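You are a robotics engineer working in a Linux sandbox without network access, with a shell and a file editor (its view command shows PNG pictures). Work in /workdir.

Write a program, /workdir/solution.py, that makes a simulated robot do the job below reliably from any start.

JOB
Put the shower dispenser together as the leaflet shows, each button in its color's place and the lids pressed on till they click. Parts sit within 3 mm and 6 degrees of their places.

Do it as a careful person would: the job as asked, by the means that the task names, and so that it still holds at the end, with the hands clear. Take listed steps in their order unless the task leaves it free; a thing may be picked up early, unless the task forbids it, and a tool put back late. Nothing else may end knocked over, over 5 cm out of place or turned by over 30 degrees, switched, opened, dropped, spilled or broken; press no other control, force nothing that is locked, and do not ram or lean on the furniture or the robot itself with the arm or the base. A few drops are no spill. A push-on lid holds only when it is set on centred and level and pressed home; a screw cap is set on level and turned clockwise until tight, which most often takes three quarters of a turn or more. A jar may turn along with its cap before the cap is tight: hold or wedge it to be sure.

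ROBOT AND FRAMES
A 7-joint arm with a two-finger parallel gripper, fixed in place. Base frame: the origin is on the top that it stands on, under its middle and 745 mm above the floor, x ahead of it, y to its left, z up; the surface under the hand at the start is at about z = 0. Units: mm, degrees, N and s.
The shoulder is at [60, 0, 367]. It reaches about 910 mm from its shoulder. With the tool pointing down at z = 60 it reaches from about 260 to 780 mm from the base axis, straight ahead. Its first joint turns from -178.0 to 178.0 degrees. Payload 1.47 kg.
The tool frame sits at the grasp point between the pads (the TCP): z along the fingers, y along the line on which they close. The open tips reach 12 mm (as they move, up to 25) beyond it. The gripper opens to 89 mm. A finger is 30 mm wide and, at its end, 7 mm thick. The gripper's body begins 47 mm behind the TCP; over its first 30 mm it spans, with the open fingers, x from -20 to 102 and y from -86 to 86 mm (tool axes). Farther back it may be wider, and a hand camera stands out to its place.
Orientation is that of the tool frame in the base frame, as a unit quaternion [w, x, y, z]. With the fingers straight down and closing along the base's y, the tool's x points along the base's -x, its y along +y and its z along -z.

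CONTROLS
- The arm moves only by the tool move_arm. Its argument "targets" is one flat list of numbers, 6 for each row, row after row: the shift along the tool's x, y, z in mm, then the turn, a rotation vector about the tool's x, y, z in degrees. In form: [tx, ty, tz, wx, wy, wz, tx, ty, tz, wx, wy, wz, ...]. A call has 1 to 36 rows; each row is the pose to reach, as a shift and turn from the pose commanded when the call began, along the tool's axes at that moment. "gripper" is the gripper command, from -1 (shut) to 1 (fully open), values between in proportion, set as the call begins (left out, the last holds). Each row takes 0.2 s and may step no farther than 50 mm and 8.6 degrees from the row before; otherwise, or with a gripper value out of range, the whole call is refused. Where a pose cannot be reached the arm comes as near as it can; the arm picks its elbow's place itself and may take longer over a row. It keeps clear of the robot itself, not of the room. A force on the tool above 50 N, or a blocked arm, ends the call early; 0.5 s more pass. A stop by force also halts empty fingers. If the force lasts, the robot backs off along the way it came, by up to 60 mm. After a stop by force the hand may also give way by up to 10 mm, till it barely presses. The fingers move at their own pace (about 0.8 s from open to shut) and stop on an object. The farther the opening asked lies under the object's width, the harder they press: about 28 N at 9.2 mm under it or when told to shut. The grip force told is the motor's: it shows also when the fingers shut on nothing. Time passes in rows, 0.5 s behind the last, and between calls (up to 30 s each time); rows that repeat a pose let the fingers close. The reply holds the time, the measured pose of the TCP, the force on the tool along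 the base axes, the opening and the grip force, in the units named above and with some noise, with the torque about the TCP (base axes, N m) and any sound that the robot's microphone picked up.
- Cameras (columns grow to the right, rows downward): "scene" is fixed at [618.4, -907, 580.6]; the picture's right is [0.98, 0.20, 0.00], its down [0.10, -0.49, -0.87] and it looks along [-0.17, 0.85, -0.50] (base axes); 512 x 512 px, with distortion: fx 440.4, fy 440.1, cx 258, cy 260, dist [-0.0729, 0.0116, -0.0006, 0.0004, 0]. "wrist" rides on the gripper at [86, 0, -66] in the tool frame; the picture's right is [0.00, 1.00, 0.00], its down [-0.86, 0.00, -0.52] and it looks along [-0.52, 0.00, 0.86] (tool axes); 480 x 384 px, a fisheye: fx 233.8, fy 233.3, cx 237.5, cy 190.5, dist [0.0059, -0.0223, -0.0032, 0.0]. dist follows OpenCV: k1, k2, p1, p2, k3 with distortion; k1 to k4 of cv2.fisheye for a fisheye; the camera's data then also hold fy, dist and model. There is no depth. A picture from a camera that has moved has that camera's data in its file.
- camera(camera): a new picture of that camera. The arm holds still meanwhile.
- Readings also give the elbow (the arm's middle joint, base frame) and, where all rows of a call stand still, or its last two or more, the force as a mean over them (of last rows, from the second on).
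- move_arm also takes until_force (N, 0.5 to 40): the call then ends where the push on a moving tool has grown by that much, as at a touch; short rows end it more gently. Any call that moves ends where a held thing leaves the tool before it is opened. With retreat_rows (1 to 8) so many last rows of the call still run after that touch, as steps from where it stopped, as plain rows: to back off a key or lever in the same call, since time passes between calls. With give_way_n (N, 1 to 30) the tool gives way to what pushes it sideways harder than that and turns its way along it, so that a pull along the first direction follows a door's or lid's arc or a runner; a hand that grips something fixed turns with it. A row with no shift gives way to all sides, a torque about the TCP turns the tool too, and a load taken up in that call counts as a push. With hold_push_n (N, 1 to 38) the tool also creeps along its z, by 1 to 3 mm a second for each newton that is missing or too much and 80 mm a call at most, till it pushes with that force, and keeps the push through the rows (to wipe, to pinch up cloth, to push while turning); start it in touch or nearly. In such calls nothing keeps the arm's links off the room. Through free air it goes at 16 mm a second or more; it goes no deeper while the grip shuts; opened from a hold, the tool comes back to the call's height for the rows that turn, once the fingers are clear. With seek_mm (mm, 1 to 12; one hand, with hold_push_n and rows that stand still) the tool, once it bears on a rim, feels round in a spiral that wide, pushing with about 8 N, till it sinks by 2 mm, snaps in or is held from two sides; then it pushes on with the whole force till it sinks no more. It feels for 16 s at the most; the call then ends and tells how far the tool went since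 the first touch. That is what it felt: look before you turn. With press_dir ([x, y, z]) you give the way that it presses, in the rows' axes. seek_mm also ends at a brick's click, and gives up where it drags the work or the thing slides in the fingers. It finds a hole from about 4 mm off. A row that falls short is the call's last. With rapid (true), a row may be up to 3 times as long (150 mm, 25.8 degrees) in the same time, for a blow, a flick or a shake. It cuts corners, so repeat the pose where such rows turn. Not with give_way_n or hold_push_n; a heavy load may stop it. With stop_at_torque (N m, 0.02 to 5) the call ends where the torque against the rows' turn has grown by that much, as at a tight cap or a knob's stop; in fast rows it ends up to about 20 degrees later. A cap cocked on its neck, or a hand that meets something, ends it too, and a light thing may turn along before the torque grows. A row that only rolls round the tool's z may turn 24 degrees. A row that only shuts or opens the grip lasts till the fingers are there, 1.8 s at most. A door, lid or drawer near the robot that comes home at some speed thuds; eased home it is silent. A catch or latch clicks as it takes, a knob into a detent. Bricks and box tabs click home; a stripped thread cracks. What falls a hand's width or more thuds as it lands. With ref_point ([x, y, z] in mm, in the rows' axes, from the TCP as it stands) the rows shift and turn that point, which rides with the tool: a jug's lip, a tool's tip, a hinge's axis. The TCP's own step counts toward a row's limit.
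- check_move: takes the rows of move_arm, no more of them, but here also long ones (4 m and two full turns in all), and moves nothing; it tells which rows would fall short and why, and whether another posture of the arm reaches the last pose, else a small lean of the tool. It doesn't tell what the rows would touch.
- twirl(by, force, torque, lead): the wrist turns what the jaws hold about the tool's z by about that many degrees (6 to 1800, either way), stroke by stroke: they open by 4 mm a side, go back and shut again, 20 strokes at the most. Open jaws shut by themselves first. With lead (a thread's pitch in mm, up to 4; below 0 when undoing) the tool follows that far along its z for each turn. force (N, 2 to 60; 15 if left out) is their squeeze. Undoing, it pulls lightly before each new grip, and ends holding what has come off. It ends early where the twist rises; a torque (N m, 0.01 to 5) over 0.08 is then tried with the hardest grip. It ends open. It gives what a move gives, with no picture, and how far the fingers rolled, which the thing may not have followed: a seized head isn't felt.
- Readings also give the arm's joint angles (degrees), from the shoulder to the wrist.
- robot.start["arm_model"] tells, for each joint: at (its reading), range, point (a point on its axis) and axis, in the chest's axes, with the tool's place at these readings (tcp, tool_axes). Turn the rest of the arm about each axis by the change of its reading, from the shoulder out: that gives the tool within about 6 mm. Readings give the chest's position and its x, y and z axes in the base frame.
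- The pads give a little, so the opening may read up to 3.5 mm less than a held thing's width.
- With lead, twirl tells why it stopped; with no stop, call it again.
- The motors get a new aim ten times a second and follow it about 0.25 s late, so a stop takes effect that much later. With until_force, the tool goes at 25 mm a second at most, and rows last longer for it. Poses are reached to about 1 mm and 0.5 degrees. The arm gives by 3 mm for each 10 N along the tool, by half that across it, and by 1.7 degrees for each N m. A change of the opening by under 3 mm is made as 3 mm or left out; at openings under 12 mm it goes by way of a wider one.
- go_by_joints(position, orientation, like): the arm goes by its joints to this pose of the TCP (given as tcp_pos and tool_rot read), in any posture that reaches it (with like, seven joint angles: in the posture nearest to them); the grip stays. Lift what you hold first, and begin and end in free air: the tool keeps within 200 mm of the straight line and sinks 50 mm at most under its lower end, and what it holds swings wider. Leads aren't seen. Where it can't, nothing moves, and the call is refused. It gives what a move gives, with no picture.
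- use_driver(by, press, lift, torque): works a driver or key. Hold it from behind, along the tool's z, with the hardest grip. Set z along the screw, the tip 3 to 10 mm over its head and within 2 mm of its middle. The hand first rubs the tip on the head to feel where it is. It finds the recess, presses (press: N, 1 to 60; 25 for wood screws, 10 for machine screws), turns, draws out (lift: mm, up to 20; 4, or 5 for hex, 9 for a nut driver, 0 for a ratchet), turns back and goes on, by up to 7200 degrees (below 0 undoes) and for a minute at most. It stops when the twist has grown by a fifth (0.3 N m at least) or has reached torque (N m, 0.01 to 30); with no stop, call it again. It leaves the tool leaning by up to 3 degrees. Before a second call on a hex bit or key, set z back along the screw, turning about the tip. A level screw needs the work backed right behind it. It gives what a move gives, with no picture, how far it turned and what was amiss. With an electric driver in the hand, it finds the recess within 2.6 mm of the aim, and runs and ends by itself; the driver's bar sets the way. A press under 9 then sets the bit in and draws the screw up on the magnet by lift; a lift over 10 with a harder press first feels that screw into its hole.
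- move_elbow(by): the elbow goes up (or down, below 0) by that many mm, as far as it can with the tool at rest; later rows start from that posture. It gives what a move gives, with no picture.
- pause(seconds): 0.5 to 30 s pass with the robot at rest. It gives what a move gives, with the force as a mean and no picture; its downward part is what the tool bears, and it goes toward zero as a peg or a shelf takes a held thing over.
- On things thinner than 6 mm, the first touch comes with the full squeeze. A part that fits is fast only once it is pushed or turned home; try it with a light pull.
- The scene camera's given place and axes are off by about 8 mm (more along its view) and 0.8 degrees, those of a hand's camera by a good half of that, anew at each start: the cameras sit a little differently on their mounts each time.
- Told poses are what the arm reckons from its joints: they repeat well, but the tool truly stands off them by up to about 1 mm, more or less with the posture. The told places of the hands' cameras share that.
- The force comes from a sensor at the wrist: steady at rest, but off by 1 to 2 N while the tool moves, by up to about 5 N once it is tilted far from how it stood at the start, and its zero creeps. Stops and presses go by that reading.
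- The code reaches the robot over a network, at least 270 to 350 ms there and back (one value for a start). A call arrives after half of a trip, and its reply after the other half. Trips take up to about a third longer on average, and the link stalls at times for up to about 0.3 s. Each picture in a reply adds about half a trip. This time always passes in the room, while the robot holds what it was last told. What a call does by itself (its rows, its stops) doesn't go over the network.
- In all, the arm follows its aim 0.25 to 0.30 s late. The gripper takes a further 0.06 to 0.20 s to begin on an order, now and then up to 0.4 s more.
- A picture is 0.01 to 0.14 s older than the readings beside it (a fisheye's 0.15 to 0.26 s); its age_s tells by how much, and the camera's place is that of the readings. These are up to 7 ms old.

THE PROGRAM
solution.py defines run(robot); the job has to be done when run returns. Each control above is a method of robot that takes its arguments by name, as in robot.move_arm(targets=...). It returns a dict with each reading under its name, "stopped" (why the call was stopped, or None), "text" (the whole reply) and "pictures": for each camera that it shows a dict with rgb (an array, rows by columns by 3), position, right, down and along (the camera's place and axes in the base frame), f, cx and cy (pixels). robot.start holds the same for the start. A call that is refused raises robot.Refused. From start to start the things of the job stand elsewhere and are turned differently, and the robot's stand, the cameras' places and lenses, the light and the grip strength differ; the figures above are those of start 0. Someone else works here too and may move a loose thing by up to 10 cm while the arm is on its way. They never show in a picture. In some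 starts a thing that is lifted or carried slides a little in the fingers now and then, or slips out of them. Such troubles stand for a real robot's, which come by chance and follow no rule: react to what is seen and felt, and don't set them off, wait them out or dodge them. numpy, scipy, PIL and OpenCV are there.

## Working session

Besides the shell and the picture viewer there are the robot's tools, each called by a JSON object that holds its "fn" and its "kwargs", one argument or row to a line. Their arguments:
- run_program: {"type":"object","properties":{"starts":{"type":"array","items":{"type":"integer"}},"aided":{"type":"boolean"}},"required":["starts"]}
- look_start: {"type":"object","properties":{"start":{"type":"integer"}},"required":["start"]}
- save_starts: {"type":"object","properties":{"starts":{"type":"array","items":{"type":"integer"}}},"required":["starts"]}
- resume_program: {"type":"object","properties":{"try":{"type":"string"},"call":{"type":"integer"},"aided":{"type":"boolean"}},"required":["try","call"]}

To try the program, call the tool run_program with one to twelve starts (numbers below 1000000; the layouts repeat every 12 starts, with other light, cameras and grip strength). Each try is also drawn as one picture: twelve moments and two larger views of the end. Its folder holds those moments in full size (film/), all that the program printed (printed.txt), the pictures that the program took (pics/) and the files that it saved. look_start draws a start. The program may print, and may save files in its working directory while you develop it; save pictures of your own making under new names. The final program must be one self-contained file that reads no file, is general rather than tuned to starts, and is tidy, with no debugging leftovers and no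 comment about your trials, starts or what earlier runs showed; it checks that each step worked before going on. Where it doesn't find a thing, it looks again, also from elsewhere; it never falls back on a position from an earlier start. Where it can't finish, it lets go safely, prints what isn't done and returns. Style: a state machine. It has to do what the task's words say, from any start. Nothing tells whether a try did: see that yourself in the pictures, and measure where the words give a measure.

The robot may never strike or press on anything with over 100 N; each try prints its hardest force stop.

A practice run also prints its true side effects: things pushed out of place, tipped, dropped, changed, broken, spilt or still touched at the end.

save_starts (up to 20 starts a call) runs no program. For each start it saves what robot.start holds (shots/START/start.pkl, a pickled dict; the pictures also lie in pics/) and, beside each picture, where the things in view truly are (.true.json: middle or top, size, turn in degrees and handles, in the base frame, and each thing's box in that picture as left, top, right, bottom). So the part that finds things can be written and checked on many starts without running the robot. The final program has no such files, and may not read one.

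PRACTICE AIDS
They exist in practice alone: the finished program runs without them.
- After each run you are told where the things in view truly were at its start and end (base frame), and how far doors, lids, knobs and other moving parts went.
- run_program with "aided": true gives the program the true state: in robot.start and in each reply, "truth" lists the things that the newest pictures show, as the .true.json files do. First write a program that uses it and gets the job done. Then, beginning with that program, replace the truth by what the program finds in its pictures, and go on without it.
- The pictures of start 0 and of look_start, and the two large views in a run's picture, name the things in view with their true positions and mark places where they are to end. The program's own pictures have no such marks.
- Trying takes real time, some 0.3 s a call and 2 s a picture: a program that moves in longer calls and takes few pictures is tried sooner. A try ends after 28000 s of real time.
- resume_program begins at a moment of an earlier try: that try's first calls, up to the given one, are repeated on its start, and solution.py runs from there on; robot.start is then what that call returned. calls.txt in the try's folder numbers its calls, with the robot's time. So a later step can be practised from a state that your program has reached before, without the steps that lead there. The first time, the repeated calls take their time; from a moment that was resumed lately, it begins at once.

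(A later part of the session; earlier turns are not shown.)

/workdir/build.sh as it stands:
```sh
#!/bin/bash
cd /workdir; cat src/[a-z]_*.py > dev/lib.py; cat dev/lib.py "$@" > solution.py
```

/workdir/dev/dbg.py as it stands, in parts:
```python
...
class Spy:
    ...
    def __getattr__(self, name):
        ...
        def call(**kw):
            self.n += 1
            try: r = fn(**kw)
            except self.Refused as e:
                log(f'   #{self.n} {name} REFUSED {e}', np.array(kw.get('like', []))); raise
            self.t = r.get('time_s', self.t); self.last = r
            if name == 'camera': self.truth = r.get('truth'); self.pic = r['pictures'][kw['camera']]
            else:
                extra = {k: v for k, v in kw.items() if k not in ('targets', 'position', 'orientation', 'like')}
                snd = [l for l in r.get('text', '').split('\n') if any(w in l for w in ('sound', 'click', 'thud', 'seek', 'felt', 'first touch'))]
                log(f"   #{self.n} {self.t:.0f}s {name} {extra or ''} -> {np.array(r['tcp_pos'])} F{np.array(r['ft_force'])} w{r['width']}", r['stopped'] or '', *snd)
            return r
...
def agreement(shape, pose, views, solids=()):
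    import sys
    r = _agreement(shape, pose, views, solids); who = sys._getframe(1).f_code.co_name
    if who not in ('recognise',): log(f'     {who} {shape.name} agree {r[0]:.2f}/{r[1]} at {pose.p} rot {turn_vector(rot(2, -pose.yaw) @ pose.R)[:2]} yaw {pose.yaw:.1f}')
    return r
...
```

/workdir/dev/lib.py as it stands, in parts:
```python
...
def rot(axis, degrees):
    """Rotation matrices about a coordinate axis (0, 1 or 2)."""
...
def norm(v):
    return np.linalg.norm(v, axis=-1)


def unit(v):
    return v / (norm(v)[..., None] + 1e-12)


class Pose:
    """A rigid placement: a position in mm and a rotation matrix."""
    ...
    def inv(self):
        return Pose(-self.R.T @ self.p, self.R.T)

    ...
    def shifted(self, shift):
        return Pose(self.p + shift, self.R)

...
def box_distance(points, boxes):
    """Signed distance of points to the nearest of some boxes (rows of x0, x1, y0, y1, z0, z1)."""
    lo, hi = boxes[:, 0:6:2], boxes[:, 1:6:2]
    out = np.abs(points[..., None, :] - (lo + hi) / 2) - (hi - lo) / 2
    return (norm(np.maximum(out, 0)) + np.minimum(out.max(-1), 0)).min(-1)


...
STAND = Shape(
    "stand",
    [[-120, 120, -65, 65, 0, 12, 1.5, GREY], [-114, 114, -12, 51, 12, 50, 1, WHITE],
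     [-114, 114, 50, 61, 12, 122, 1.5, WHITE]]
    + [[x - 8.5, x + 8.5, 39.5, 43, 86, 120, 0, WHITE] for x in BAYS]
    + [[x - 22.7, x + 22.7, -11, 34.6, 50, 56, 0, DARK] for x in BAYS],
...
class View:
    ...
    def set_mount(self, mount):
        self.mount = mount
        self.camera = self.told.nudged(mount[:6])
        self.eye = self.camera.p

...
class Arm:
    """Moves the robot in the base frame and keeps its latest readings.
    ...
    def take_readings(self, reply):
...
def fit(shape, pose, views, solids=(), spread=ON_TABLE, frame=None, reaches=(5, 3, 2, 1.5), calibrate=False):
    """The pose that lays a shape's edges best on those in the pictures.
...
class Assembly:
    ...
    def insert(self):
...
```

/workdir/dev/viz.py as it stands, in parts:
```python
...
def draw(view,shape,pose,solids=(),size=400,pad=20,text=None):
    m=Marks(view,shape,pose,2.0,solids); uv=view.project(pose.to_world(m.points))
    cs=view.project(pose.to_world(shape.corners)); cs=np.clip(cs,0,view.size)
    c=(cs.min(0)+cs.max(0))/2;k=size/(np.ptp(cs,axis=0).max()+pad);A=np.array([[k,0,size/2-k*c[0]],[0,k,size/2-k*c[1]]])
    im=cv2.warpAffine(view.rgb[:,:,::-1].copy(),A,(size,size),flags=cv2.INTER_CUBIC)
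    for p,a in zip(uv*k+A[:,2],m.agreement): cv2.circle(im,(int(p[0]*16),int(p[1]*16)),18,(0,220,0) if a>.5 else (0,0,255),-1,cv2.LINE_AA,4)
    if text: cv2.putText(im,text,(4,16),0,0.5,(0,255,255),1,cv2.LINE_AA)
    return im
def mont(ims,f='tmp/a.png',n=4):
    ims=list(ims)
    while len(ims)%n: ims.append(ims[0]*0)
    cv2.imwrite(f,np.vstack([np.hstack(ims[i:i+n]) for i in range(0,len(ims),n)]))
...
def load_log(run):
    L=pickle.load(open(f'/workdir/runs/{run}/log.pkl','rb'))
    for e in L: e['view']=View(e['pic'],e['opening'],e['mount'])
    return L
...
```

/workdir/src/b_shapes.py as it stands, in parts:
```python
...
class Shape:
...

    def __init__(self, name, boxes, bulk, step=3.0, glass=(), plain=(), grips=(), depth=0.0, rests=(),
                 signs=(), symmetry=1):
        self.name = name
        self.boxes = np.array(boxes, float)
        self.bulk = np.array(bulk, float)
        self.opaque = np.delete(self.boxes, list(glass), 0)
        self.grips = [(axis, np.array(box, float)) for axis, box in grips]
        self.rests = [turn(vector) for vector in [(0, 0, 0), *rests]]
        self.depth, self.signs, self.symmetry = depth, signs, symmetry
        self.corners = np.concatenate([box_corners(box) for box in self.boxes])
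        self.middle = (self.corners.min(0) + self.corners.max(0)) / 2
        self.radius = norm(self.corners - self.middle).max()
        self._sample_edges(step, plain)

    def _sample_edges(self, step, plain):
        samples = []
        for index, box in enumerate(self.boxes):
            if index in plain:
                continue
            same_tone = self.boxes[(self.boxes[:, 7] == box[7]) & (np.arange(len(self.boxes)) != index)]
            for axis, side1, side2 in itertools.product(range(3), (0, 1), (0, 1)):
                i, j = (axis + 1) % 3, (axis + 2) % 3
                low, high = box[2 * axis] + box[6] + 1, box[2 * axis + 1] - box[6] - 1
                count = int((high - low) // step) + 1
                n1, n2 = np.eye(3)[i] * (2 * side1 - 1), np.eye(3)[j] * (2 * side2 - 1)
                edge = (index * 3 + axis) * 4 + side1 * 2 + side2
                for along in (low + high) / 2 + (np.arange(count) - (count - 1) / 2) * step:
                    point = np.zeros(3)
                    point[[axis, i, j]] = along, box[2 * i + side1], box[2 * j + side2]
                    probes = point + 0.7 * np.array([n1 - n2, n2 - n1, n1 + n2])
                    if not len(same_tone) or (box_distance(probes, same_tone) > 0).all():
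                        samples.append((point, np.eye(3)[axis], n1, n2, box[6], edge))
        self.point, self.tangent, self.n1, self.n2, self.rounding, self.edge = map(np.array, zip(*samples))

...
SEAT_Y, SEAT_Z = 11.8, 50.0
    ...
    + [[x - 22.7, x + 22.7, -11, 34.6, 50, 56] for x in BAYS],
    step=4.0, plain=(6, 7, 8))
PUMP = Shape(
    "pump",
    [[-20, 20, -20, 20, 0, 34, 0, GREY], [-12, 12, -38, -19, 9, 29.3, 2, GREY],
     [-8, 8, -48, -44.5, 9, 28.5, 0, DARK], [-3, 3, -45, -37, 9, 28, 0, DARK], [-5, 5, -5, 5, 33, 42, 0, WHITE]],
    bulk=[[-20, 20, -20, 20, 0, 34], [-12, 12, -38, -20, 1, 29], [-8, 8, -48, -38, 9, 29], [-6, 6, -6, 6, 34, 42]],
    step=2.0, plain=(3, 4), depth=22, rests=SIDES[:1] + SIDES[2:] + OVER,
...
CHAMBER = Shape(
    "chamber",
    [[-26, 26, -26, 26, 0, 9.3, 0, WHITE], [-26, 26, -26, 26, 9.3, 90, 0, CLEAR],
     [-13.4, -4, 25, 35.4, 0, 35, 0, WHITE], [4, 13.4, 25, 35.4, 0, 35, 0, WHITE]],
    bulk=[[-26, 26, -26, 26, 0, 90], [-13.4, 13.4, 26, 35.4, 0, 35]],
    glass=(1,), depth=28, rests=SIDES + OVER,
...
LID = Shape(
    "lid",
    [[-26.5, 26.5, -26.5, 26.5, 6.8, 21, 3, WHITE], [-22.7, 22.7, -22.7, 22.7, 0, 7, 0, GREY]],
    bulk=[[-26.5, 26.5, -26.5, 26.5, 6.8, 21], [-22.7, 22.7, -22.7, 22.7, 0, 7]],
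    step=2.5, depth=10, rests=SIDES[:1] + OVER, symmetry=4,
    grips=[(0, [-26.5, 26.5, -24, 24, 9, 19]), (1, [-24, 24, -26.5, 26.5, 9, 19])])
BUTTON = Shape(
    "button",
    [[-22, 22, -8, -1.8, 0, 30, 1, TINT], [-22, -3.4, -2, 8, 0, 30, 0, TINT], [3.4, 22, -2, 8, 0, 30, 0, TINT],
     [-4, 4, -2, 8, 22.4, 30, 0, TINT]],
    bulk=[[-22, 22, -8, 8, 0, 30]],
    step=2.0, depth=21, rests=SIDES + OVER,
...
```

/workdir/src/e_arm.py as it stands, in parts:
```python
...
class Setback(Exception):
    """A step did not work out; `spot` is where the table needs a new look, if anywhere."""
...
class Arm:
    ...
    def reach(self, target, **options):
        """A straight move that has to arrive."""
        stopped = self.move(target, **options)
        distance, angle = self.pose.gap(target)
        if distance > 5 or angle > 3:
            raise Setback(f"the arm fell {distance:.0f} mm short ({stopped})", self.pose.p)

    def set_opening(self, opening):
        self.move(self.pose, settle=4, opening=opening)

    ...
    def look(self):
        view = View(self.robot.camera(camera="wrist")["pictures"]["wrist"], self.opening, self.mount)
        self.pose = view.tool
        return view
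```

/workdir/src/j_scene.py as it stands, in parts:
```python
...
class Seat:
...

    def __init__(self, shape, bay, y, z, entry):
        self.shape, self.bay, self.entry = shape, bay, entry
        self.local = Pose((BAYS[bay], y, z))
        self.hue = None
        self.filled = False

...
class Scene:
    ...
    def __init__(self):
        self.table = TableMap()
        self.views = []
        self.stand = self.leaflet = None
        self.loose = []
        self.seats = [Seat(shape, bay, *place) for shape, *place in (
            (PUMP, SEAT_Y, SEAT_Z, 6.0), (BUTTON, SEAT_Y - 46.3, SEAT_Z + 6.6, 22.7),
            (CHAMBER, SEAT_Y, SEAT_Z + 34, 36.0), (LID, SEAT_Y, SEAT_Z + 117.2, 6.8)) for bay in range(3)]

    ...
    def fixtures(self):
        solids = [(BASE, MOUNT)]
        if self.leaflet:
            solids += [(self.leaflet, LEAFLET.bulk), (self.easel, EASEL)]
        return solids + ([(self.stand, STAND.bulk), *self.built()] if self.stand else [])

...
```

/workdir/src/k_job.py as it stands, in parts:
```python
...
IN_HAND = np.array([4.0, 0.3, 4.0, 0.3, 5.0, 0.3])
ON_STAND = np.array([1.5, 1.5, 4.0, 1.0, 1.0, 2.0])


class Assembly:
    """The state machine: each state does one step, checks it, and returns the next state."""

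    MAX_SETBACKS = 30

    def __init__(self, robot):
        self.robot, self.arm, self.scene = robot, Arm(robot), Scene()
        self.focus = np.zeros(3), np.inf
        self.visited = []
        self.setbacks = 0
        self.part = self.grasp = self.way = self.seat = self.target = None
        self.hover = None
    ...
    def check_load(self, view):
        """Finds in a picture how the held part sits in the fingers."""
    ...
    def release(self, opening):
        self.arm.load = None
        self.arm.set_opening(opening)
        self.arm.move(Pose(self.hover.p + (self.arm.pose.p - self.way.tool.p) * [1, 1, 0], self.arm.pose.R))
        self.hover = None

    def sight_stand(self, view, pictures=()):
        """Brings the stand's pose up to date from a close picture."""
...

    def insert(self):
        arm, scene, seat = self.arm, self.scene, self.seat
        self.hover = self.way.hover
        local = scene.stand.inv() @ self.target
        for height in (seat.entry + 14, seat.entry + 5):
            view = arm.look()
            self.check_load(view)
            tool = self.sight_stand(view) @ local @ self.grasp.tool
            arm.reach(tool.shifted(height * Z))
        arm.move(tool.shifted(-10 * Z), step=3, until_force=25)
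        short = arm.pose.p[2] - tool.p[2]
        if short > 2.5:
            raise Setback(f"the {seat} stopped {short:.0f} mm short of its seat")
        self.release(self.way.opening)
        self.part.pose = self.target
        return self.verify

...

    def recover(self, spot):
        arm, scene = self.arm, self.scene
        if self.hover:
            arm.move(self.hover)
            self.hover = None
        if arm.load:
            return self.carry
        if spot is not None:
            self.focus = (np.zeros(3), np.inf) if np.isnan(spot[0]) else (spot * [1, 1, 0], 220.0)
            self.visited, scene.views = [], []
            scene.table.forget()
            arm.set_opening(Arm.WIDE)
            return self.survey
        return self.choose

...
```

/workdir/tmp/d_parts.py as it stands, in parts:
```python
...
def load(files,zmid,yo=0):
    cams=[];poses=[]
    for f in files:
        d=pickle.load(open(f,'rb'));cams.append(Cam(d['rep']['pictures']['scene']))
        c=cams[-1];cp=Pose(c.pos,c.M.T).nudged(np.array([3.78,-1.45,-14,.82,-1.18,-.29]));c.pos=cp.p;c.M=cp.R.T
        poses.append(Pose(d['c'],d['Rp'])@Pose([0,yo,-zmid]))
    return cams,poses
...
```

{"fn": "resume_program", "kwargs": {
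  "try": "014_start0",
  "call": 261,
  "aided": true
}}

```text
start 0: the program ran to its end; ended at 591 s after 59 calls; force stops 0; side effects: soap button1 is still touched; picture: runs/017_start0/film.png
truly, at the start (base frame, mm): dispenser stand middle [370.0, -154.0, 61.0], turned -135.0 degrees; pump middle [166.0, 87.0, 21.0], turned 149.0 degrees; orange button middle [184.0, 224.0, 15.0], turned -41.0 degrees; soap chamber middle [575.0, -181.0, 45.0], turned -52.0 degrees; pump middle [489.0, 175.0, 21.0], turned -90.0 degrees; purple button middle [541.0, -54.0, 15.0], turned -73.0 degrees; soap chamber middle [375.0, 34.0, 45.0], turned 143.0 degrees; pump middle [106.0, 272.0, 21.0], turned 122.0 degrees; green button middle [472.0, 70.0, 15.0], turned -26.0 degrees; soap chamber middle [782.0, -226.0, 45.0], turned 35.0 degrees; chamber lid middle [596.0, -329.0, 11.0], turned 35.0 degrees; chamber lid middle [757.0, -58.0, 11.0], turned 113.0 degrees; chamber lid middle [462.0, -289.0, 11.0], turned 172.0 degrees
truly, at the end (base frame, mm): dispenser stand middle [370.0, -154.0, 61.0], turned -135.0 degrees; pump middle [424.0, -97.0, 71.0], turned -135.0 degrees; soap chamber middle [575.0, -181.0, 45.0], turned -52.0 degrees; pump middle [369.0, -153.0, 72.0], turned -135.0 degrees; purple button middle [349.0, -134.0, 98.0], turned -135.0 degrees; soap chamber middle [375.0, 34.0, 45.0], turned 143.0 degrees; pump middle [314.0, -207.0, 71.0], turned -135.0 degrees; green button middle [472.0, 70.0, 15.0], turned -26.0 degrees; soap chamber middle [782.0, -226.0, 45.0], turned 35.0 degrees; chamber lid middle [596.0, -329.0, 11.0], turned 35.0 degrees; chamber lid middle [757.0, -58.0, 11.0], turned 113.0 degrees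; chamber lid middle [462.0, -289.0, 11.0], turned 172.0 degrees
[ 349.3 -133.5  116.7]
0 4 [ 0.1 -0.1 -3.5] [-0.7 -0.7 -0.4]
0 6 [-0.8  0.6 -6.7] [-0.8 -0.5 -0.1]
0 7 [ 0.4 -0.2 -6.8] [-0.8 -0.4  0. ]
0 8 [ 0.2 -0.5 -7.5] [-0.8 -0.8  0.2]
0 9 [-0.4 -0.2 -9.1] [-0.  -2.4  2.5]
0 10 [-0.3  0.1 -9. ] [-1.2 -3.5  4. ]
[('pump', array([-0.7, -2.1, 72. ])), ('purp', array([ -0. , -32.5,  91. ]))]
-1 4 [-0.1 -1.  -3.5] [-0.5 -0.8  0.1]
-1 6 [-0.2 -0.9 -6.1] [-0.6 -0.6  0. ]
-1 7 [-0.3 -0.8 -6.9] [-0.9 -0.8  0. ]
-1 8 [ 0.6 -1.6 -8. ] [-0.7 -0.7 -0.4]
-1 9 [-0.6 -1.  -8.6] [-0.8 -1.6  1.1]
-1 10 [  0.6  -1.1 -10. ] [-0.3 -2.4  1.6]
-1 12 [  0.1  -2.9 -11.6] [ 0.5 -5.   4.5]
[('pump', array([-0.7, -4.9, 71. ])), ('purp', array([ -0. , -35.4,  88. ]))]
-2 4 [ 0.2 -2.3 -4.2] [-0.6 -0.9 -0.3]
-2 6 [-0.1 -2.1 -6.5] [-0.8 -0.6 -0.1]
-2 7 [-0.1 -1.8 -6.6] [-0.6 -0.5 -0.1]
-2 8 [-0.1 -1.8 -8.6] [-0.6 -0.7 -0.1]
-2 9 [-0.1 -2.2 -8.6] [-0.8 -0.9 -0.1]
-2 10 [ 0.1 -1.8 -9.1] [-1.2 -2.9  2.7]
-2 12 [ -0.2  -4.  -12.1] [-1.2 -6.2  5.5]
[('pump', array([-0.7, -4.9, 71. ])), ('purp', array([ -0. , -36.8,  88. ]))]
-3 4 [-0.1 -3.1 -4.1] [-0.8 -0.6 -0.5]
-3 6 [-0.4 -2.6 -5.5] [-0.8 -0.5 -0.3]
-3 7 [-0.4 -2.8 -6.6] [-0.5 -0.8 -0.1]
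-3 8 [ 0.5 -3.3 -8.8] [-0.8 -0.6 -0.3]
-3 9 [-0.4 -2.6 -9.1] [-0.8 -0.6 -0.4]
-3 10 [  0.6  -3.  -10. ] [-0.5 -0.8 -0.3]
-3 12 [ -0.1  -3.4 -11.6] [-0.6 -0.5 -0.6]
-3 14 [ -1.1  -2.9 -13.7] [-0.4 -0.6 -0.3]
-3 18 [  0.3  -3.3 -18.2] [-0.6 -0.6 -0.4]
[('pump', array([-0. , -1.4, 72. ])), ('purp', array([ -0. , -35.4,  82. ]))]
1 4 [-0.5  0.9 -3.7] [-0.5 -0.5 -0.6]
1 6 [ 0.6  0.4 -5.8] [-0.6 -0.7 -0.4]
1 7 [ 0.   1.7 -6.7] [-0.5 -0.6 -0.4]
1 8 [-0.4  1.  -7.9] [-0.4 -0.4 -0.3]
1 9 [-0.1  0.4 -9. ] [-1.3 -3.   3.4]
1 10 [ 0.1  0.4 -9. ] [-1.5 -3.6  4. ]
[('pump', array([ 0.7, -2.1, 72. ])), ('purp', array([ -0. , -32.5,  91. ]))]
2 4 [-0.1  1.6 -4.2] [-0.5 -0.6 -0.5]
2 6 [-0.2  1.8 -6.4] [-0.6 -0.6 -0.4]
2 7 [ 0.4  2.7 -6.4] [-0.6 -0.6 -0.4]
2 8 [-0.3  1.7 -8.3] [-0.5 -0.9  0.6]
2 9 [-0.4  1.3 -8.8] [-1.  -2.4  2.4]
2 10 [-0.3  1.7 -8.8] [-1.5 -4.7  6.5]
[('pump', array([ 0.7, -2.1, 71. ])), ('purp', array([ -0. , -31.1,  91. ]))]
```

```bash
cd /workdir && cat > dev/x1.py <<'EOF'
def run(robot):
    np.set_printoptions(precision=1, suppress=True)
    arm = Arm(robot); P = arm.pose; S = rot(2,-135.0); cur = np.zeros(3)
    def go(p, n=2):
        nonlocal cur
        d = P.R.T @ S @ (np.array(p)-cur); cur = np.array(p, float)
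        arm.take_readings(robot.move_arm(targets=[*d,0,0,0]*(n+1)))
    go([0,0,-3]); F0 = arm.force
    for dx,dy in [(0,y) for y in (-1,-1.5,-2,-2.5,-3,-3.5,-4,-4.5,-5,-5.5,-6,-7,-8)]+[(x,-3.2) for x in (-4,-3,-2,-1.5,-1,-.5,.5,1,1.5,2,3,4)]:
        go([dx,dy,-5],0); out=''
        for dz in (8.5,10,11.5,13,16):
            go([dx,dy,-dz]); F = S.T@(arm.force-F0)
            if norm(F)>0.5 or dz==16: out += f' | {dz} {S.T@(arm.pose.p-P.p)} F{F}'
            if F[2] > 3: break
        print(dx,dy,out)
        go([dx,dy,-5],0)
EOF
./build.sh dev/x1.py
```

```text
(no output)
```

{"fn": "resume_program", "kwargs": {
  "try": "014_start0",
  "call": 261
}}

```text
start 0: the program ran to its end; ended at 741 s after 168 calls; force stops 0; side effects: soap button1 is still touched; picture: runs/018_start0/film.png
truly, at the start (base frame, mm): dispenser stand middle [370.0, -154.0, 61.0], turned -135.0 degrees; pump middle [166.0, 87.0, 21.0], turned 149.0 degrees; orange button middle [184.0, 224.0, 15.0], turned -41.0 degrees; soap chamber middle [575.0, -181.0, 45.0], turned -52.0 degrees; pump middle [489.0, 175.0, 21.0], turned -90.0 degrees; purple button middle [541.0, -54.0, 15.0], turned -73.0 degrees; soap chamber middle [375.0, 34.0, 45.0], turned 143.0 degrees; pump middle [106.0, 272.0, 21.0], turned 122.0 degrees; green button middle [472.0, 70.0, 15.0], turned -26.0 degrees; soap chamber middle [782.0, -226.0, 45.0], turned 35.0 degrees; chamber lid middle [596.0, -329.0, 11.0], turned 35.0 degrees; chamber lid middle [757.0, -58.0, 11.0], turned 113.0 degrees; chamber lid middle [462.0, -289.0, 11.0], turned 172.0 degrees
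truly, at the end (base frame, mm): dispenser stand middle [370.0, -154.0, 61.0], turned -135.0 degrees; pump middle [424.0, -97.0, 71.0], turned -135.0 degrees; soap chamber middle [575.0, -181.0, 45.0], turned -52.0 degrees; pump middle [364.0, -157.0, 75.0], turned -134.0 degrees; purple button middle [340.0, -133.0, 93.0], turned -135.0 degrees; soap chamber middle [375.0, 34.0, 45.0], turned 143.0 degrees; pump middle [314.0, -207.0, 71.0], turned -135.0 degrees; green button middle [472.0, 70.0, 15.0], turned -26.0 degrees; soap chamber middle [782.0, -226.0, 45.0], turned 35.0 degrees; chamber lid middle [596.0, -329.0, 11.0], turned 35.0 degrees; chamber lid middle [757.0, -58.0, 11.0], turned 113.0 degrees; chamber lid middle [462.0, -289.0, 11.0], turned 172.0 degrees
[-0.5  0.8  0.3]
0 -8  | 8.5 [ 0.8 -8.7 -9. ] F[-0.2  0.5  0.5] | 11.5 [  0.6  -8.6 -12.5] F[0.  0.3 0.5] | 13 [  0.6  -8.8 -14. ] F[-0.1  0.6  0.3] | 16 [  0.7  -8.3 -16.9] F[-0.3  0.4  0.1]
-4 -3.2  | 8.5 [-2.5 -4.6 -9.1] F[ 1.4 -1.6  2.3] | 10 [ -3.5  -3.5 -10.9] F[ 0.6 -0.7  1.3] | 11.5 [ -3.4  -4.4 -12. ] F[ 0.8 -1.3  2.4] | 13 [ -2.8  -4.2 -13.9] F[0.6 0.6 0. ] | 16 [ -2.8  -4.5 -17.1] F[ 0.8 -0.1  0.8]
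-3 -3.2  | 10 [ -1.8  -3.5 -11. ] F[-0.2  0.4  0.3] | 11.5 [ -1.6  -3.7 -12.5] F[-0.4  0.3 -0.1] | 13 [ -1.7  -3.5 -14.1] F[-0.4  0.3  0. ] | 16 [ -1.8  -3.5 -16.9] F[-0.1  0.4 -0.1]
-2 -3.2  | 8.5 [-1.  -4.4 -9.4] F[-0.5  0.4 -0.1] | 11.5 [ -0.9  -4.2 -12.4] F[-0.6  0.4  0. ] | 13 [ -1.   -4.2 -13.8] F[-0.3  0.6 -0.1] | 16 [ -0.8  -4.1 -17.3] F[-0.4  0.5 -0.2]
-1.5 -3.2  | 13 [ -0.9  -4.  -14.4] F[-0.4  0.4  0.1] | 16 [ -1.   -3.8 -17.5] F[-0.3 -0.1 -0.1]
-1 -3.2  | 8.5 [  0.3  -3.8 -10.4] F[-0.4  0.4 -0.1] | 10 [  0.3  -4.  -11.4] F[-0.1  0.5 -0.1] | 13 [  0.1  -3.7 -14.2] F[-0.3  0.6  0.1] | 16 [  0.5  -3.6 -17.4] F[-0.5  0.5  0.1]
-0.5 -3.2  | 8.5 [ 0.2 -4.2 -9.9] F[-0.5  0.5 -0.1] | 11.5 [  0.4  -4.  -13.1] F[-0.3  0.6  0.2] | 13 [  0.5  -3.7 -14.5] F[-0.4  0.4  0.1] | 16 [  0.4  -3.7 -18.1] F[-0.4  0.4  0.1]
0.5 -3.2  | 8.5 [  1.3  -3.7 -10. ] F[-1.1  0.5  0. ] | 10 [  1.2  -3.7 -11.4] F[-1.1  0.1  0.2] | 11.5 [  1.8  -4.5 -13.3] F[-2.1  0.6  0.7] | 13 [  1.9  -4.5 -14.8] F[-0.4  0.8 -0.2] | 16 [  1.8  -4.2 -17.1] F[-1.1  0.4  0.3]
1 -3.2  | 8.5 [  2.6  -3.7 -10.4] F[-0.8  0.4  0. ] | 10 [  2.5  -3.7 -11.5] F[-0.5  0.4  0.2] | 11.5 [  2.3  -4.  -13.5] F[-0.8  0.4 -0.1] | 13 [  2.3  -4.1 -14.6] F[-0.7  0.6 -0.1] | 16 [  2.1  -4.  -17.5] F[-1.6  0.4 -0.2]
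1.5 -3.2  | 8.5 [ 3.1 -3.7 -9.8] F[-1.2  0.2  0.2] | 10 [  2.9  -4.  -11.9] F[-1.2  0.1  0.3] | 11.5 [  2.7  -3.8 -13.2] F[-0.8  0.4  0.1] | 13 [  2.9  -3.9 -15. ] F[-0.8  0.3 -0.2] | 16 [  2.8  -3.8 -17.1] F[-0.7  0.6  0.1]
2 -3.2  | 8.5 [  3.6  -3.9 -10.3] F[-0.4  0.6  0.1] | 10 [  3.4  -4.1 -11.7] F[-0.4 -0.5  1.2] | 11.5 [  3.1  -4.8 -13. ] F[-0.6 -1.8  2.2] | 13 [  4.1  -3.7 -15. ] F[0.  0.7 0. ] | 16 [  3.7  -3.8 -16.9] F[-0.2 -0.6  3.2]
3 -3.2  | 8.5 [ 5.1 -4.1 -9.7] F[0.1 0.3 0.4] | 10 [  4.9  -4.5 -12. ] F[ 0.  -1.1  1.7] | 11.5 [  5.1  -3.8 -13.3] F[-0.4  0.8  0.3] | 13 [  5.   -4.2 -14.7] F[-0.2  0.2  0.6] | 16 [  4.7  -4.6 -16.8] F[-0.8 -1.9  3.8]
4 -3.2  | 11.5 [  5.6  -3.6 -13.3] F[-0.6  0.4 -0.1] | 13 [  5.7  -4.  -15.2] F[-0.1 -0.2  0.6] | 16 [  5.5  -5.1 -17.2] F[ 0.1 -3.3  5.2]
```

```bash
cd /workdir && head -14 runs/018_start0/printed.txt | cut -c1-330
```

```text
0 -1  | 8.5 [-0.5 -0.6 -7.9] F[-0.1  0.2  0.5] | 10 [-0.4 -1.7 -9.6] F[-0.1 -1.7  2.7] | 11.5 [ -0.3  -2.4 -10.8] F[-0.4 -3.5  4.2]
0 -1.5  | 8.5 [-0.1 -1.7 -8.6] F[-0.4  0.4  0.3] | 10 [-0.1 -2.1 -9.1] F[-0.3 -1.6  2.8] | 11.5 [ -0.2  -2.8 -11.4] F[-0.  -3.7  4.7]
0 -2  | 10 [-0.3 -2.5 -9.6] F[-0.4 -1.9  2.6] | 11.5 [ -0.5  -3.  -10.7] F[-0.2 -2.8  3.6]
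0 -2.5  | 8.5 [-0.2 -2.1 -8.4] F[0.2 0.4 0.4] | 10 [-0.3 -3.3 -9.8] F[ 0.2 -1.5  3. ] | 11.5 [  0.4  -3.1 -11.3] F[-0.3 -2.1  3.1]
0 -3  | 8.5 [-0.6 -3.7 -8.7] F[0.1 0.5 0. ] | 10 [ -0.6  -3.4 -10. ] F[-0.2  0.5  0.1] | 11.5 [ -0.5  -3.6 -12.2] F[0.1 0.3 0.5] | 16 [ -0.5  -3.6 -16.9] F[-0.1  0.4  0.3]
0 -3.5  | 13 [  0.2  -3.5 -13.3] F[0.3 0.4 0.2] | 16 [  0.4  -3.5 -17. ] F[0.1 0.5 0. ]
0 -4  | 13 [  0.   -4.1 -13.3] F[-0.2  0.6  0.1] | 16 [ -0.3  -4.2 -16.4] F[ 0.1  0.4 -0.1]
0 -4.5  | 10 [  0.1  -4.5 -10.4] F[0.1 0.6 0. ] | 11.5 [  0.1  -4.9 -12.2] F[0.1 0.6 0. ] | 13 [  0.2  -4.7 -13.9] F[0.  0.7 0. ] | 16 [  0.1  -4.8 -16.9] F[0.  0.8 0. ]
0 -5  | 8.5 [ 0.1 -5.4 -9.1] F[ 0.1  0.5 -0.2] | 13 [  0.1  -5.1 -13.7] F[-0.2  0.5  0.3] | 16 [  0.3  -5.1 -16.6] F[-0.3  0.8  0.1]
0 -5.5  | 8.5 [ 0.6 -6.2 -9.3] F[-0.6  0.1  0.2] | 10 [  0.5  -6.3 -10.7] F[-0.2  0.6  0.4] | 11.5 [  0.3  -6.2 -12.2] F[-0.4  0.6  0.1] | 13 [  0.4  -5.9 -13.4] F[-0.4  0.8  0. ] | 16 [  0.3  -5.9 -16.6] F[0.1 0.9 0. ]
0 -6  | 8.5 [ 0.1 -6.8 -9. ] F[-0.2  0.6 -0.1] | 10 [  0.1  -6.5 -10.7] F[-0.2  0.9  0.4] | 11.5 [  0.2  -6.4 -12.2] F[-0.4  0.6  0.2] | 13 [ -0.   -6.4 -14.1] F[-0.4  0.6  0.1] | 16 [  0.3  -6.4 -16.7] F[-0.1  0.7  0.3]
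0 -7  | 8.5 [ 0.8 -7.9 -9.1] F[-0.4  0.4  0.1] | 10 [  0.6  -7.8 -10.8] F[-0.2  0.5  0. ] | 11.5 [  0.7  -7.9 -12.3] F[-0.5  0.4  0.2] | 13 [  0.5  -7.6 -14. ] F[-0.5  0.6  0. ] | 16 [  0.6  -7.5 -17. ] F[-0.5  0.8  0.3]
0 -8  | 8.5 [ 0.8 -8.7 -9. ] F[-0.2  0.5  0.5] | 11.5 [  0.6  -8.6 -12.5] F[0.  0.3 0.5] | 13 [  0.6  -8.8 -14. ] F[-0.1  0.6  0.3] | 16 [  0.7  -8.3 -16.9] F[-0.3  0.4  0.1]
-4 -3.2  | 8.5 [-2.5 -4.6 -9.1] F[ 1.4 -1.6  2.3] | 10 [ -3.5  -3.5 -10.9] F[ 0.6 -0.7  1.3] | 11.5 [ -3.4  -4.4 -12. ] F[ 0.8 -1.3  2.4] | 13 [ -2.8  -4.2 -13.9] F[0.6 0.6 0. ] | 16 [ -2.8  -4.5 -17.1] F[ 0.8 -0.1  0.8]
```

```bash
cd /workdir && export OMP_NUM_THREADS=1; tail -1 runs/014_start0/log.txt; cat > tmp/v1.py <<'EOF'
import sys; sys.path.insert(0,'dev')
from viz import *
L=load_log('014_start0')
m=L[-1]['mount']; print(m)
S=Pose(*L[-1]['stand'])
ims=[]
for i in (15,16,17,18):
    v=L[i]['view']; v.set_mount(m); ims.append(draw(v,STAND,S,size=700))
mont(ims,n=2)
EOF
python tmp/v1.py; cat tmp/d_stand.py | head -60
```

```text
mount [1.75, 4.7, 3.34, -0.25, -0.1, -0.08, 1.06]
[ 1.75  4.7   3.34 -0.25 -0.1  -0.08  1.06]
from dims import *
def build(pw,pd,ph,sw,sf,sh,ww,wf,wb,wh,pitch,rw,rf,rt,r0,r1,sy,so,rh,rad,prad):
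    b=[[-pw,pw,-pd,pd,0,ph,prad],[-sw,sw,sf,wf+1,ph,sh,0],[-ww,ww,wf,wb,ph,wh,rad]]
    for x in (-pitch,0,pitch):
        b+=[[x-rw,x+rw,rf,rf+rt,r0,r1,0],[x-4,x+4,rf+1,wf+1,r0,r1,0]]
        b+=[[x-so,x+so,sy-so,sy-so+2,sh-1,rh,0],[x-so,x+so,sy+so-2,sy+so,sh-1,rh,0],[x-so,x-so+2,sy-so,sy+so,sh-1,rh,0],[x+so-2,x+so,sy-so,sy+so,sh-1,rh,0]]
    return b
par=dict(pw=120,pd=65,ph=6,sw=113,sf=-10,sh=44,ww=113,wf=51,wb=61,wh=122,pitch=76,rw=9,rf=42,rt=3.5,r0=78,r1=112,sy=14,so=22.5,rh=49,rad=1,prad=1)
cams=[Cam(pickle.load(open(f'runs/006_start5/stand{k}.pkl','rb'))['pictures']['wrist']) for k in range(16)]
d=pickle.load(open('shots/5/start.pkl','rb'));c=Cam(d['pictures']['wrist'])
M=Pose(d['tcp_pos'],np.diag([-1.,1,-1])).inv()@Pose(c.pos,c.M.T);print(M.p,M.R)
hand=[(Pose(c.pos,c.M.T)@M.inv(),fingers(89)) for c in cams]
par.update(pitch=78,sw=114,ww=114,sf=-11,sh=46,rh=51,wf=51,wb=61)
for gamma in (1,):
  x,ims,vs=solve(build,[0]+[1]*20,par,["rt","pw","pd","wh"],cams,[Pose.flat(287,301,88)]*16,[5,5,5,.5,.5,.5],[.3,.3,.3,.03,.03,.03],[2,2,.1,.05,.05,1],'stand',hand=hand,gamma=gamma,close=1.5,reaches=(12,10,8,6,4,3,3,2,2,1.5,1.5))
  if gamma==1: mont([ims[k] for k in (0,5,7,8,10,13)],'tmp/a.png'); print(vs[:,:3].T)
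```

View /workdir/tmp/a.png

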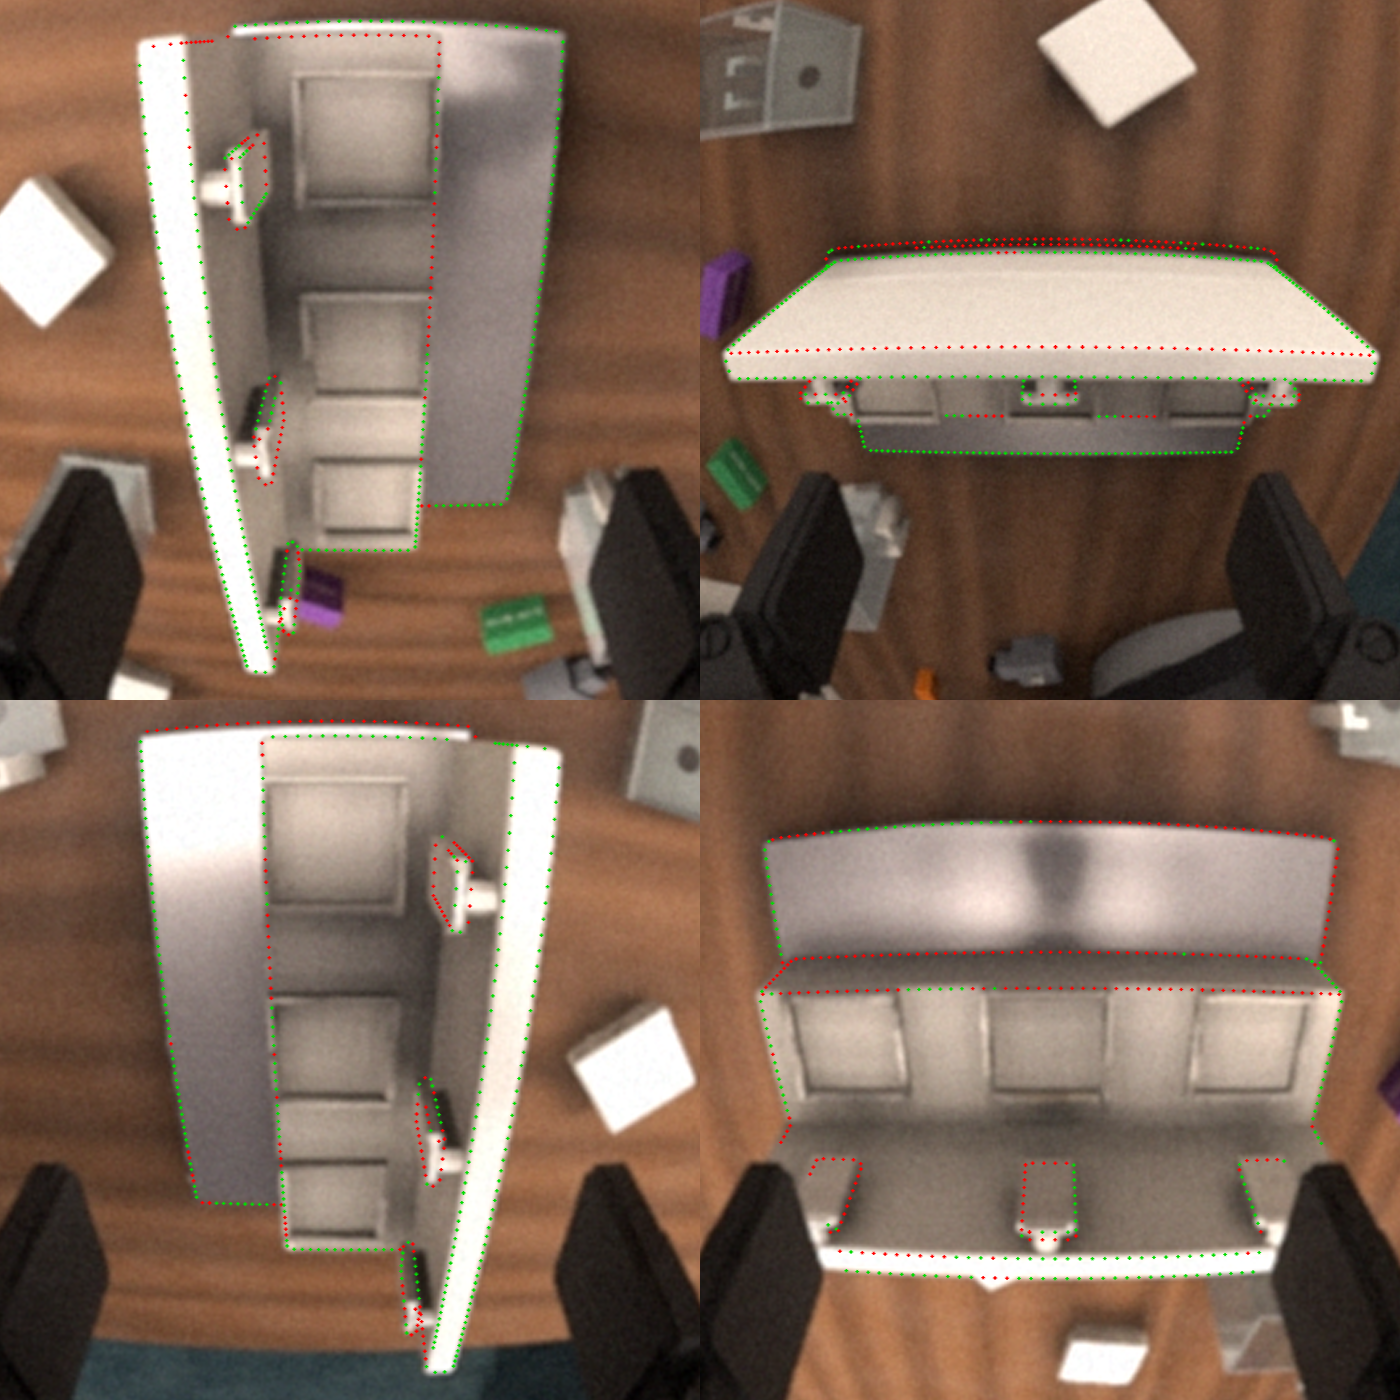

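```bash
cd /workdir && python - <<'EOF'
import re
def sub(f,a,b,n=1):
    s=open(f).read(); assert s.count(a)>=1,(f,a); open(f,'w').write(s.replace(a,b,n))
sub('src/e_arm.py','''    def set_opening(self, opening):''','''    def shift(self, shift):
        """A short step without any turn, after which the force is read at rest."""
        return self.take_readings(self.robot.move_arm(targets=[*(shift @ self.pose.R).tolist(), 0, 0, 0] * 3))

    def set_opening(self, opening):''')
s=open('src/k_job.py').read()
a=s.index('    def insert(self):'); b=s.index('    def recover(self')
s=s[:a]+'''    def lower(self, bottom, rest):
        """Lowers the held part in short steps, yielding to side forces, until it bears or clicks."""
        arm, seat = self.arm, self.seat
        push = np.zeros(3)
        for _ in range(45):
            height = arm.pose.p[2] - bottom
            if arm.clicked or height < -5 or push[2] > (seat.press if height < 4 else min(seat.press, 9)):
                break
            side = push * [1, 1, 0]
            sliding = 5 < height < seat.entry - 5 and push[2] < 1
            arm.shift((0.15 * side + 0.3 * unit(side)) * (norm(side) > 1.2) - (4.0 if sliding else 1.5) * Z)
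            push = arm.force - rest
        return push

    def insert(self):
        arm, scene, seat = self.arm, self.scene, self.seat
        self.hover = self.way.hover
        local = scene.stand.inv() @ self.target
        view = arm.look()
        self.check_load(view)
        arm.reach((self.sight_stand(view) @ local @ self.grasp.tool).shifted((seat.entry + 12) * Z))
        view = arm.look()
        self.check_load(view)
        self.target = self.sight_stand(view) @ local
        start = self.target.p + (seat.entry + 3) * Z
        for offset in SEARCH:
            for _ in range(2):
                arm.shift(start + scene.stand.R @ [*offset, 0] - (arm.pose @ arm.load[1]).p)
            bottom = arm.pose.p[2] - (arm.pose @ arm.load[1]).p[2] + self.target.p[2]
            self.lower(bottom, arm.force)
            short = arm.pose.p[2] - bottom
            if short < 2.5:
                break
            arm.shift((seat.entry + 5 - short) * Z)
        else:
            raise Setback(f"the {seat} stopped {short:.0f} mm short of its seat")
        self.part.pose = arm.pose @ arm.load[1]
        arm.shift(max(arm.force[2] - 1.5, 0) * 0.3 * Z)
        self.release(self.way.opening)
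        return self.verify

    def verify(self):
        scene, seat = self.scene, self.seat
        view = self.arm.look()
        scene.loose.remove(self.part)
        pose = fit(seat.shape, self.target, [view], scene.fixtures()[3:], spread=ON_STAND, frame=self.target)
        agreement(seat.shape, pose, [view], scene.fixtures()[3:])
        seat.filled = True
        return self.choose

'''+s[b:]
s=s.replace('''ON_STAND = np.array([1.5, 1.5, 4.0, 1.0, 1.0, 2.0])
''','''ON_STAND = np.array([1.5, 1.5, 4.0, 1.0, 1.0, 2.0])
SEARCH = [(0, 0), (0, -1.7), (0, 1.7), (-2, -0.8), (2, -0.8), (0, -3.4), (-2, 1.7), (2, 1.7)]
''').replace('MAX_SETBACKS = 30','MAX_SETBACKS = 8')
open('src/k_job.py','w').write(s)
sub('src/j_scene.py','''    def __init__(self, shape, bay, y, z, entry):
        self.shape, self.bay, self.entry = shape, bay, entry''','''    def __init__(self, shape, bay, y, z, entry, press):
        self.shape, self.bay, self.entry, self.press = shape, bay, entry, press''')
sub('src/j_scene.py','''(PUMP, SEAT_Y, SEAT_Z, 6.0), (BUTTON, SEAT_Y - 46.3, SEAT_Z + 6.6, 22.7),
            (CHAMBER, SEAT_Y, SEAT_Z + 34, 36.0), (LID, SEAT_Y, SEAT_Z + 117.2, 6.8))''','''(PUMP, SEAT_Y, SEAT_Z, 6.0, 9.0), (BUTTON, SEAT_Y - 48.0, SEAT_Z + 6.6, 22.7, 2.0),
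            (CHAMBER, SEAT_Y, SEAT_Z + 34, 36.0, 9.0), (LID, SEAT_Y, SEAT_Z + 117.2, 6.8, 30.0))''')
sub('src/b_shapes.py','''                    if not len(same_tone) or (box_distance(probes, same_tone) > 0).all():''','''                    if point[2] >= lowest and (not len(same_tone) or (box_distance(probes, same_tone) > 0).all()):''')
sub('src/b_shapes.py','self._sample_edges(step, plain)','self._sample_edges(step, plain, lowest)')
sub('src/b_shapes.py','def _sample_edges(self, step, plain)','def _sample_edges(self, step, plain, lowest)')
sub('src/b_shapes.py','plain=(), grips=()','plain=(), lowest=0.0, grips=()')
sub('src/b_shapes.py','step=4.0, plain=(6, 7, 8))','step=4.0, plain=(6, 7, 8), lowest=11.0)')
sub('dev/dbg.py',"r['stopped'] or '', *snd)","(r['stopped'] or '')[:40], *snd)")
EOF
./build.sh dev/dbg.py
```

```text
(no output)
```

{"fn": "run_program", "kwargs": {
  "starts": [0,1],
  "aided": true
}}

```text
start 0: the program ran to its end; ended at 1718 s after 1042 calls; force stops 0; side effects: soap chamber0 is still touched; picture: runs/019_start0/film.png
truly, at the start (base frame, mm): dispenser stand middle [370.0, -154.0, 61.0], turned -135.0 degrees; pump middle [166.0, 87.0, 21.0], turned 149.0 degrees; orange button middle [184.0, 224.0, 15.0], turned -41.0 degrees; soap chamber middle [575.0, -181.0, 45.0], turned -52.0 degrees; pump middle [489.0, 175.0, 21.0], turned -90.0 degrees; purple button middle [541.0, -54.0, 15.0], turned -73.0 degrees; soap chamber middle [375.0, 34.0, 45.0], turned 143.0 degrees; pump middle [106.0, 272.0, 21.0], turned 122.0 degrees; green button middle [472.0, 70.0, 15.0], turned -26.0 degrees; soap chamber middle [782.0, -226.0, 45.0], turned 35.0 degrees; chamber lid middle [596.0, -329.0, 11.0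], turned 35.0 degrees; chamber lid middle [757.0, -58.0, 11.0], turned 113.0 degrees; chamber lid middle [462.0, -289.0, 11.0], turned 172.0 degrees
truly, at the end (base frame, mm): dispenser stand middle [370.0, -154.0, 61.0], turned -136.0 degrees; pump middle [360.0, -145.0, 70.0], turned -136.0 degrees; orange button middle [400.0, -74.0, 72.0], turned -136.0 degrees; soap chamber middle [326.0, -223.0, 166.0], turned -136.0 degrees; pump middle [424.0, -98.0, 71.0], turned -136.0 degrees; purple button middle [341.0, -125.0, 51.0], turned -136.0 degrees; soap chamber middle [438.0, -112.0, 129.0], turned -135.0 degrees; pump middle [305.0, -199.0, 70.0], turned -136.0 degrees; green button middle [286.0, -178.0, 51.0], turned -136.0 degrees; soap chamber middle [782.0, -226.0, 45.0], turned 35.0 degrees; chamber lid middle [596.0, -329.0, 11.0], turned 35.0 degrees; chamber lid middle [757.0, -58.0, 11.0], turned 113.0 degrees; chamber lid middle [462.0, -289.0, 11.0], turned 172.0 degrees
Setback: the stand is not where it was seen.
Setback: the pump is not where it was seen.
Setback: the right chamber stopped 37 mm short of its seat.
Setback: the right chamber stopped 37 mm short of its seat.
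Setback: the right chamber stopped 37 mm short of its seat.
Setback: the right chamber stopped 37 mm short of its seat.
Setback: the right chamber stopped 37 mm short of its seat.
Setback: the right chamber stopped 37 mm short of its seat.
Not done: middle chamber, right chamber, left lid, middle lid, right lid.

start 1: the program ran to its end; ended at 1205 s after 686 calls; force stops 0; side effects: none; picture: runs/019_start1/film.png
truly, at the start (base frame, mm): dispenser stand middle [351.0, 242.0, 61.0], turned 3.0 degrees; pump middle [376.0, 81.0, 21.0], turned 63.0 degrees; orange button middle [-25.0, 270.0, 15.0], turned 147.0 degrees; soap chamber middle [502.0, 438.0, 45.0], turned -139.0 degrees; pump middle [275.0, 375.0, 21.0], turned 68.0 degrees; purple button middle [-44.0, 391.0, 15.0], turned 151.0 degrees; soap chamber middle [716.0, 312.0, 45.0], turned -109.0 degrees; pump middle [91.0, 237.0, 21.0], turned 63.0 degrees; green button middle [38.0, 381.0, 15.0], turned -24.0 degrees; soap chamber middle [829.0, 157.0, 45.0], turned -127.0 degrees; chamber lid middle [572.0, 342.0, 11.0], turned -37.0 degrees; chamber lid middle [390.0, 410.0, 11.0], turned -142.0 degrees; chamber lid middle [494.0, 88.0, 11.0], turned -162.0 degrees
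truly, at the end (base frame, mm): dispenser stand middle [351.0, 242.0, 61.0], turned 3.0 degrees; pump middle [273.0, 236.0, 71.0], turned 3.0 degrees; orange button middle [275.0, 203.0, 72.0], turned 3.0 degrees; soap chamber middle [428.0, 264.0, 129.0], turned 3.0 degrees; pump middle [429.0, 245.0, 71.0], turned 3.0 degrees; purple button middle [353.0, 207.0, 72.0], turned 3.0 degrees; soap chamber middle [272.0, 256.0, 129.0], turned 3.0 degrees; pump middle [351.0, 240.0, 71.0], turned 3.0 degrees; green button middle [430.0, 211.0, 72.0], turned 3.0 degrees; soap chamber middle [350.0, 259.0, 129.0], turned 3.0 degrees; chamber lid middle [492.0, 66.0, 11.0], turned 83.0 degrees; chamber lid middle [350.0, 254.0, 178.0], turned 93.0 degrees; chamber lid middle [273.0, 247.0, 182.0], turned 93.0 degrees
Setback: the pump slipped out of the fingers.
Setback: the pump is not where it was seen.
Setback: the chamber is not where it was seen.
Setback: the chamber is not where it was seen.
Setback: the lid slipped out of the fingers.
Setback: the lid is not where it was seen.
Setback: the left lid stopped 8 mm short of its seat.
Setback: the lid slipped out of the fingers.
Not done: right lid.
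```

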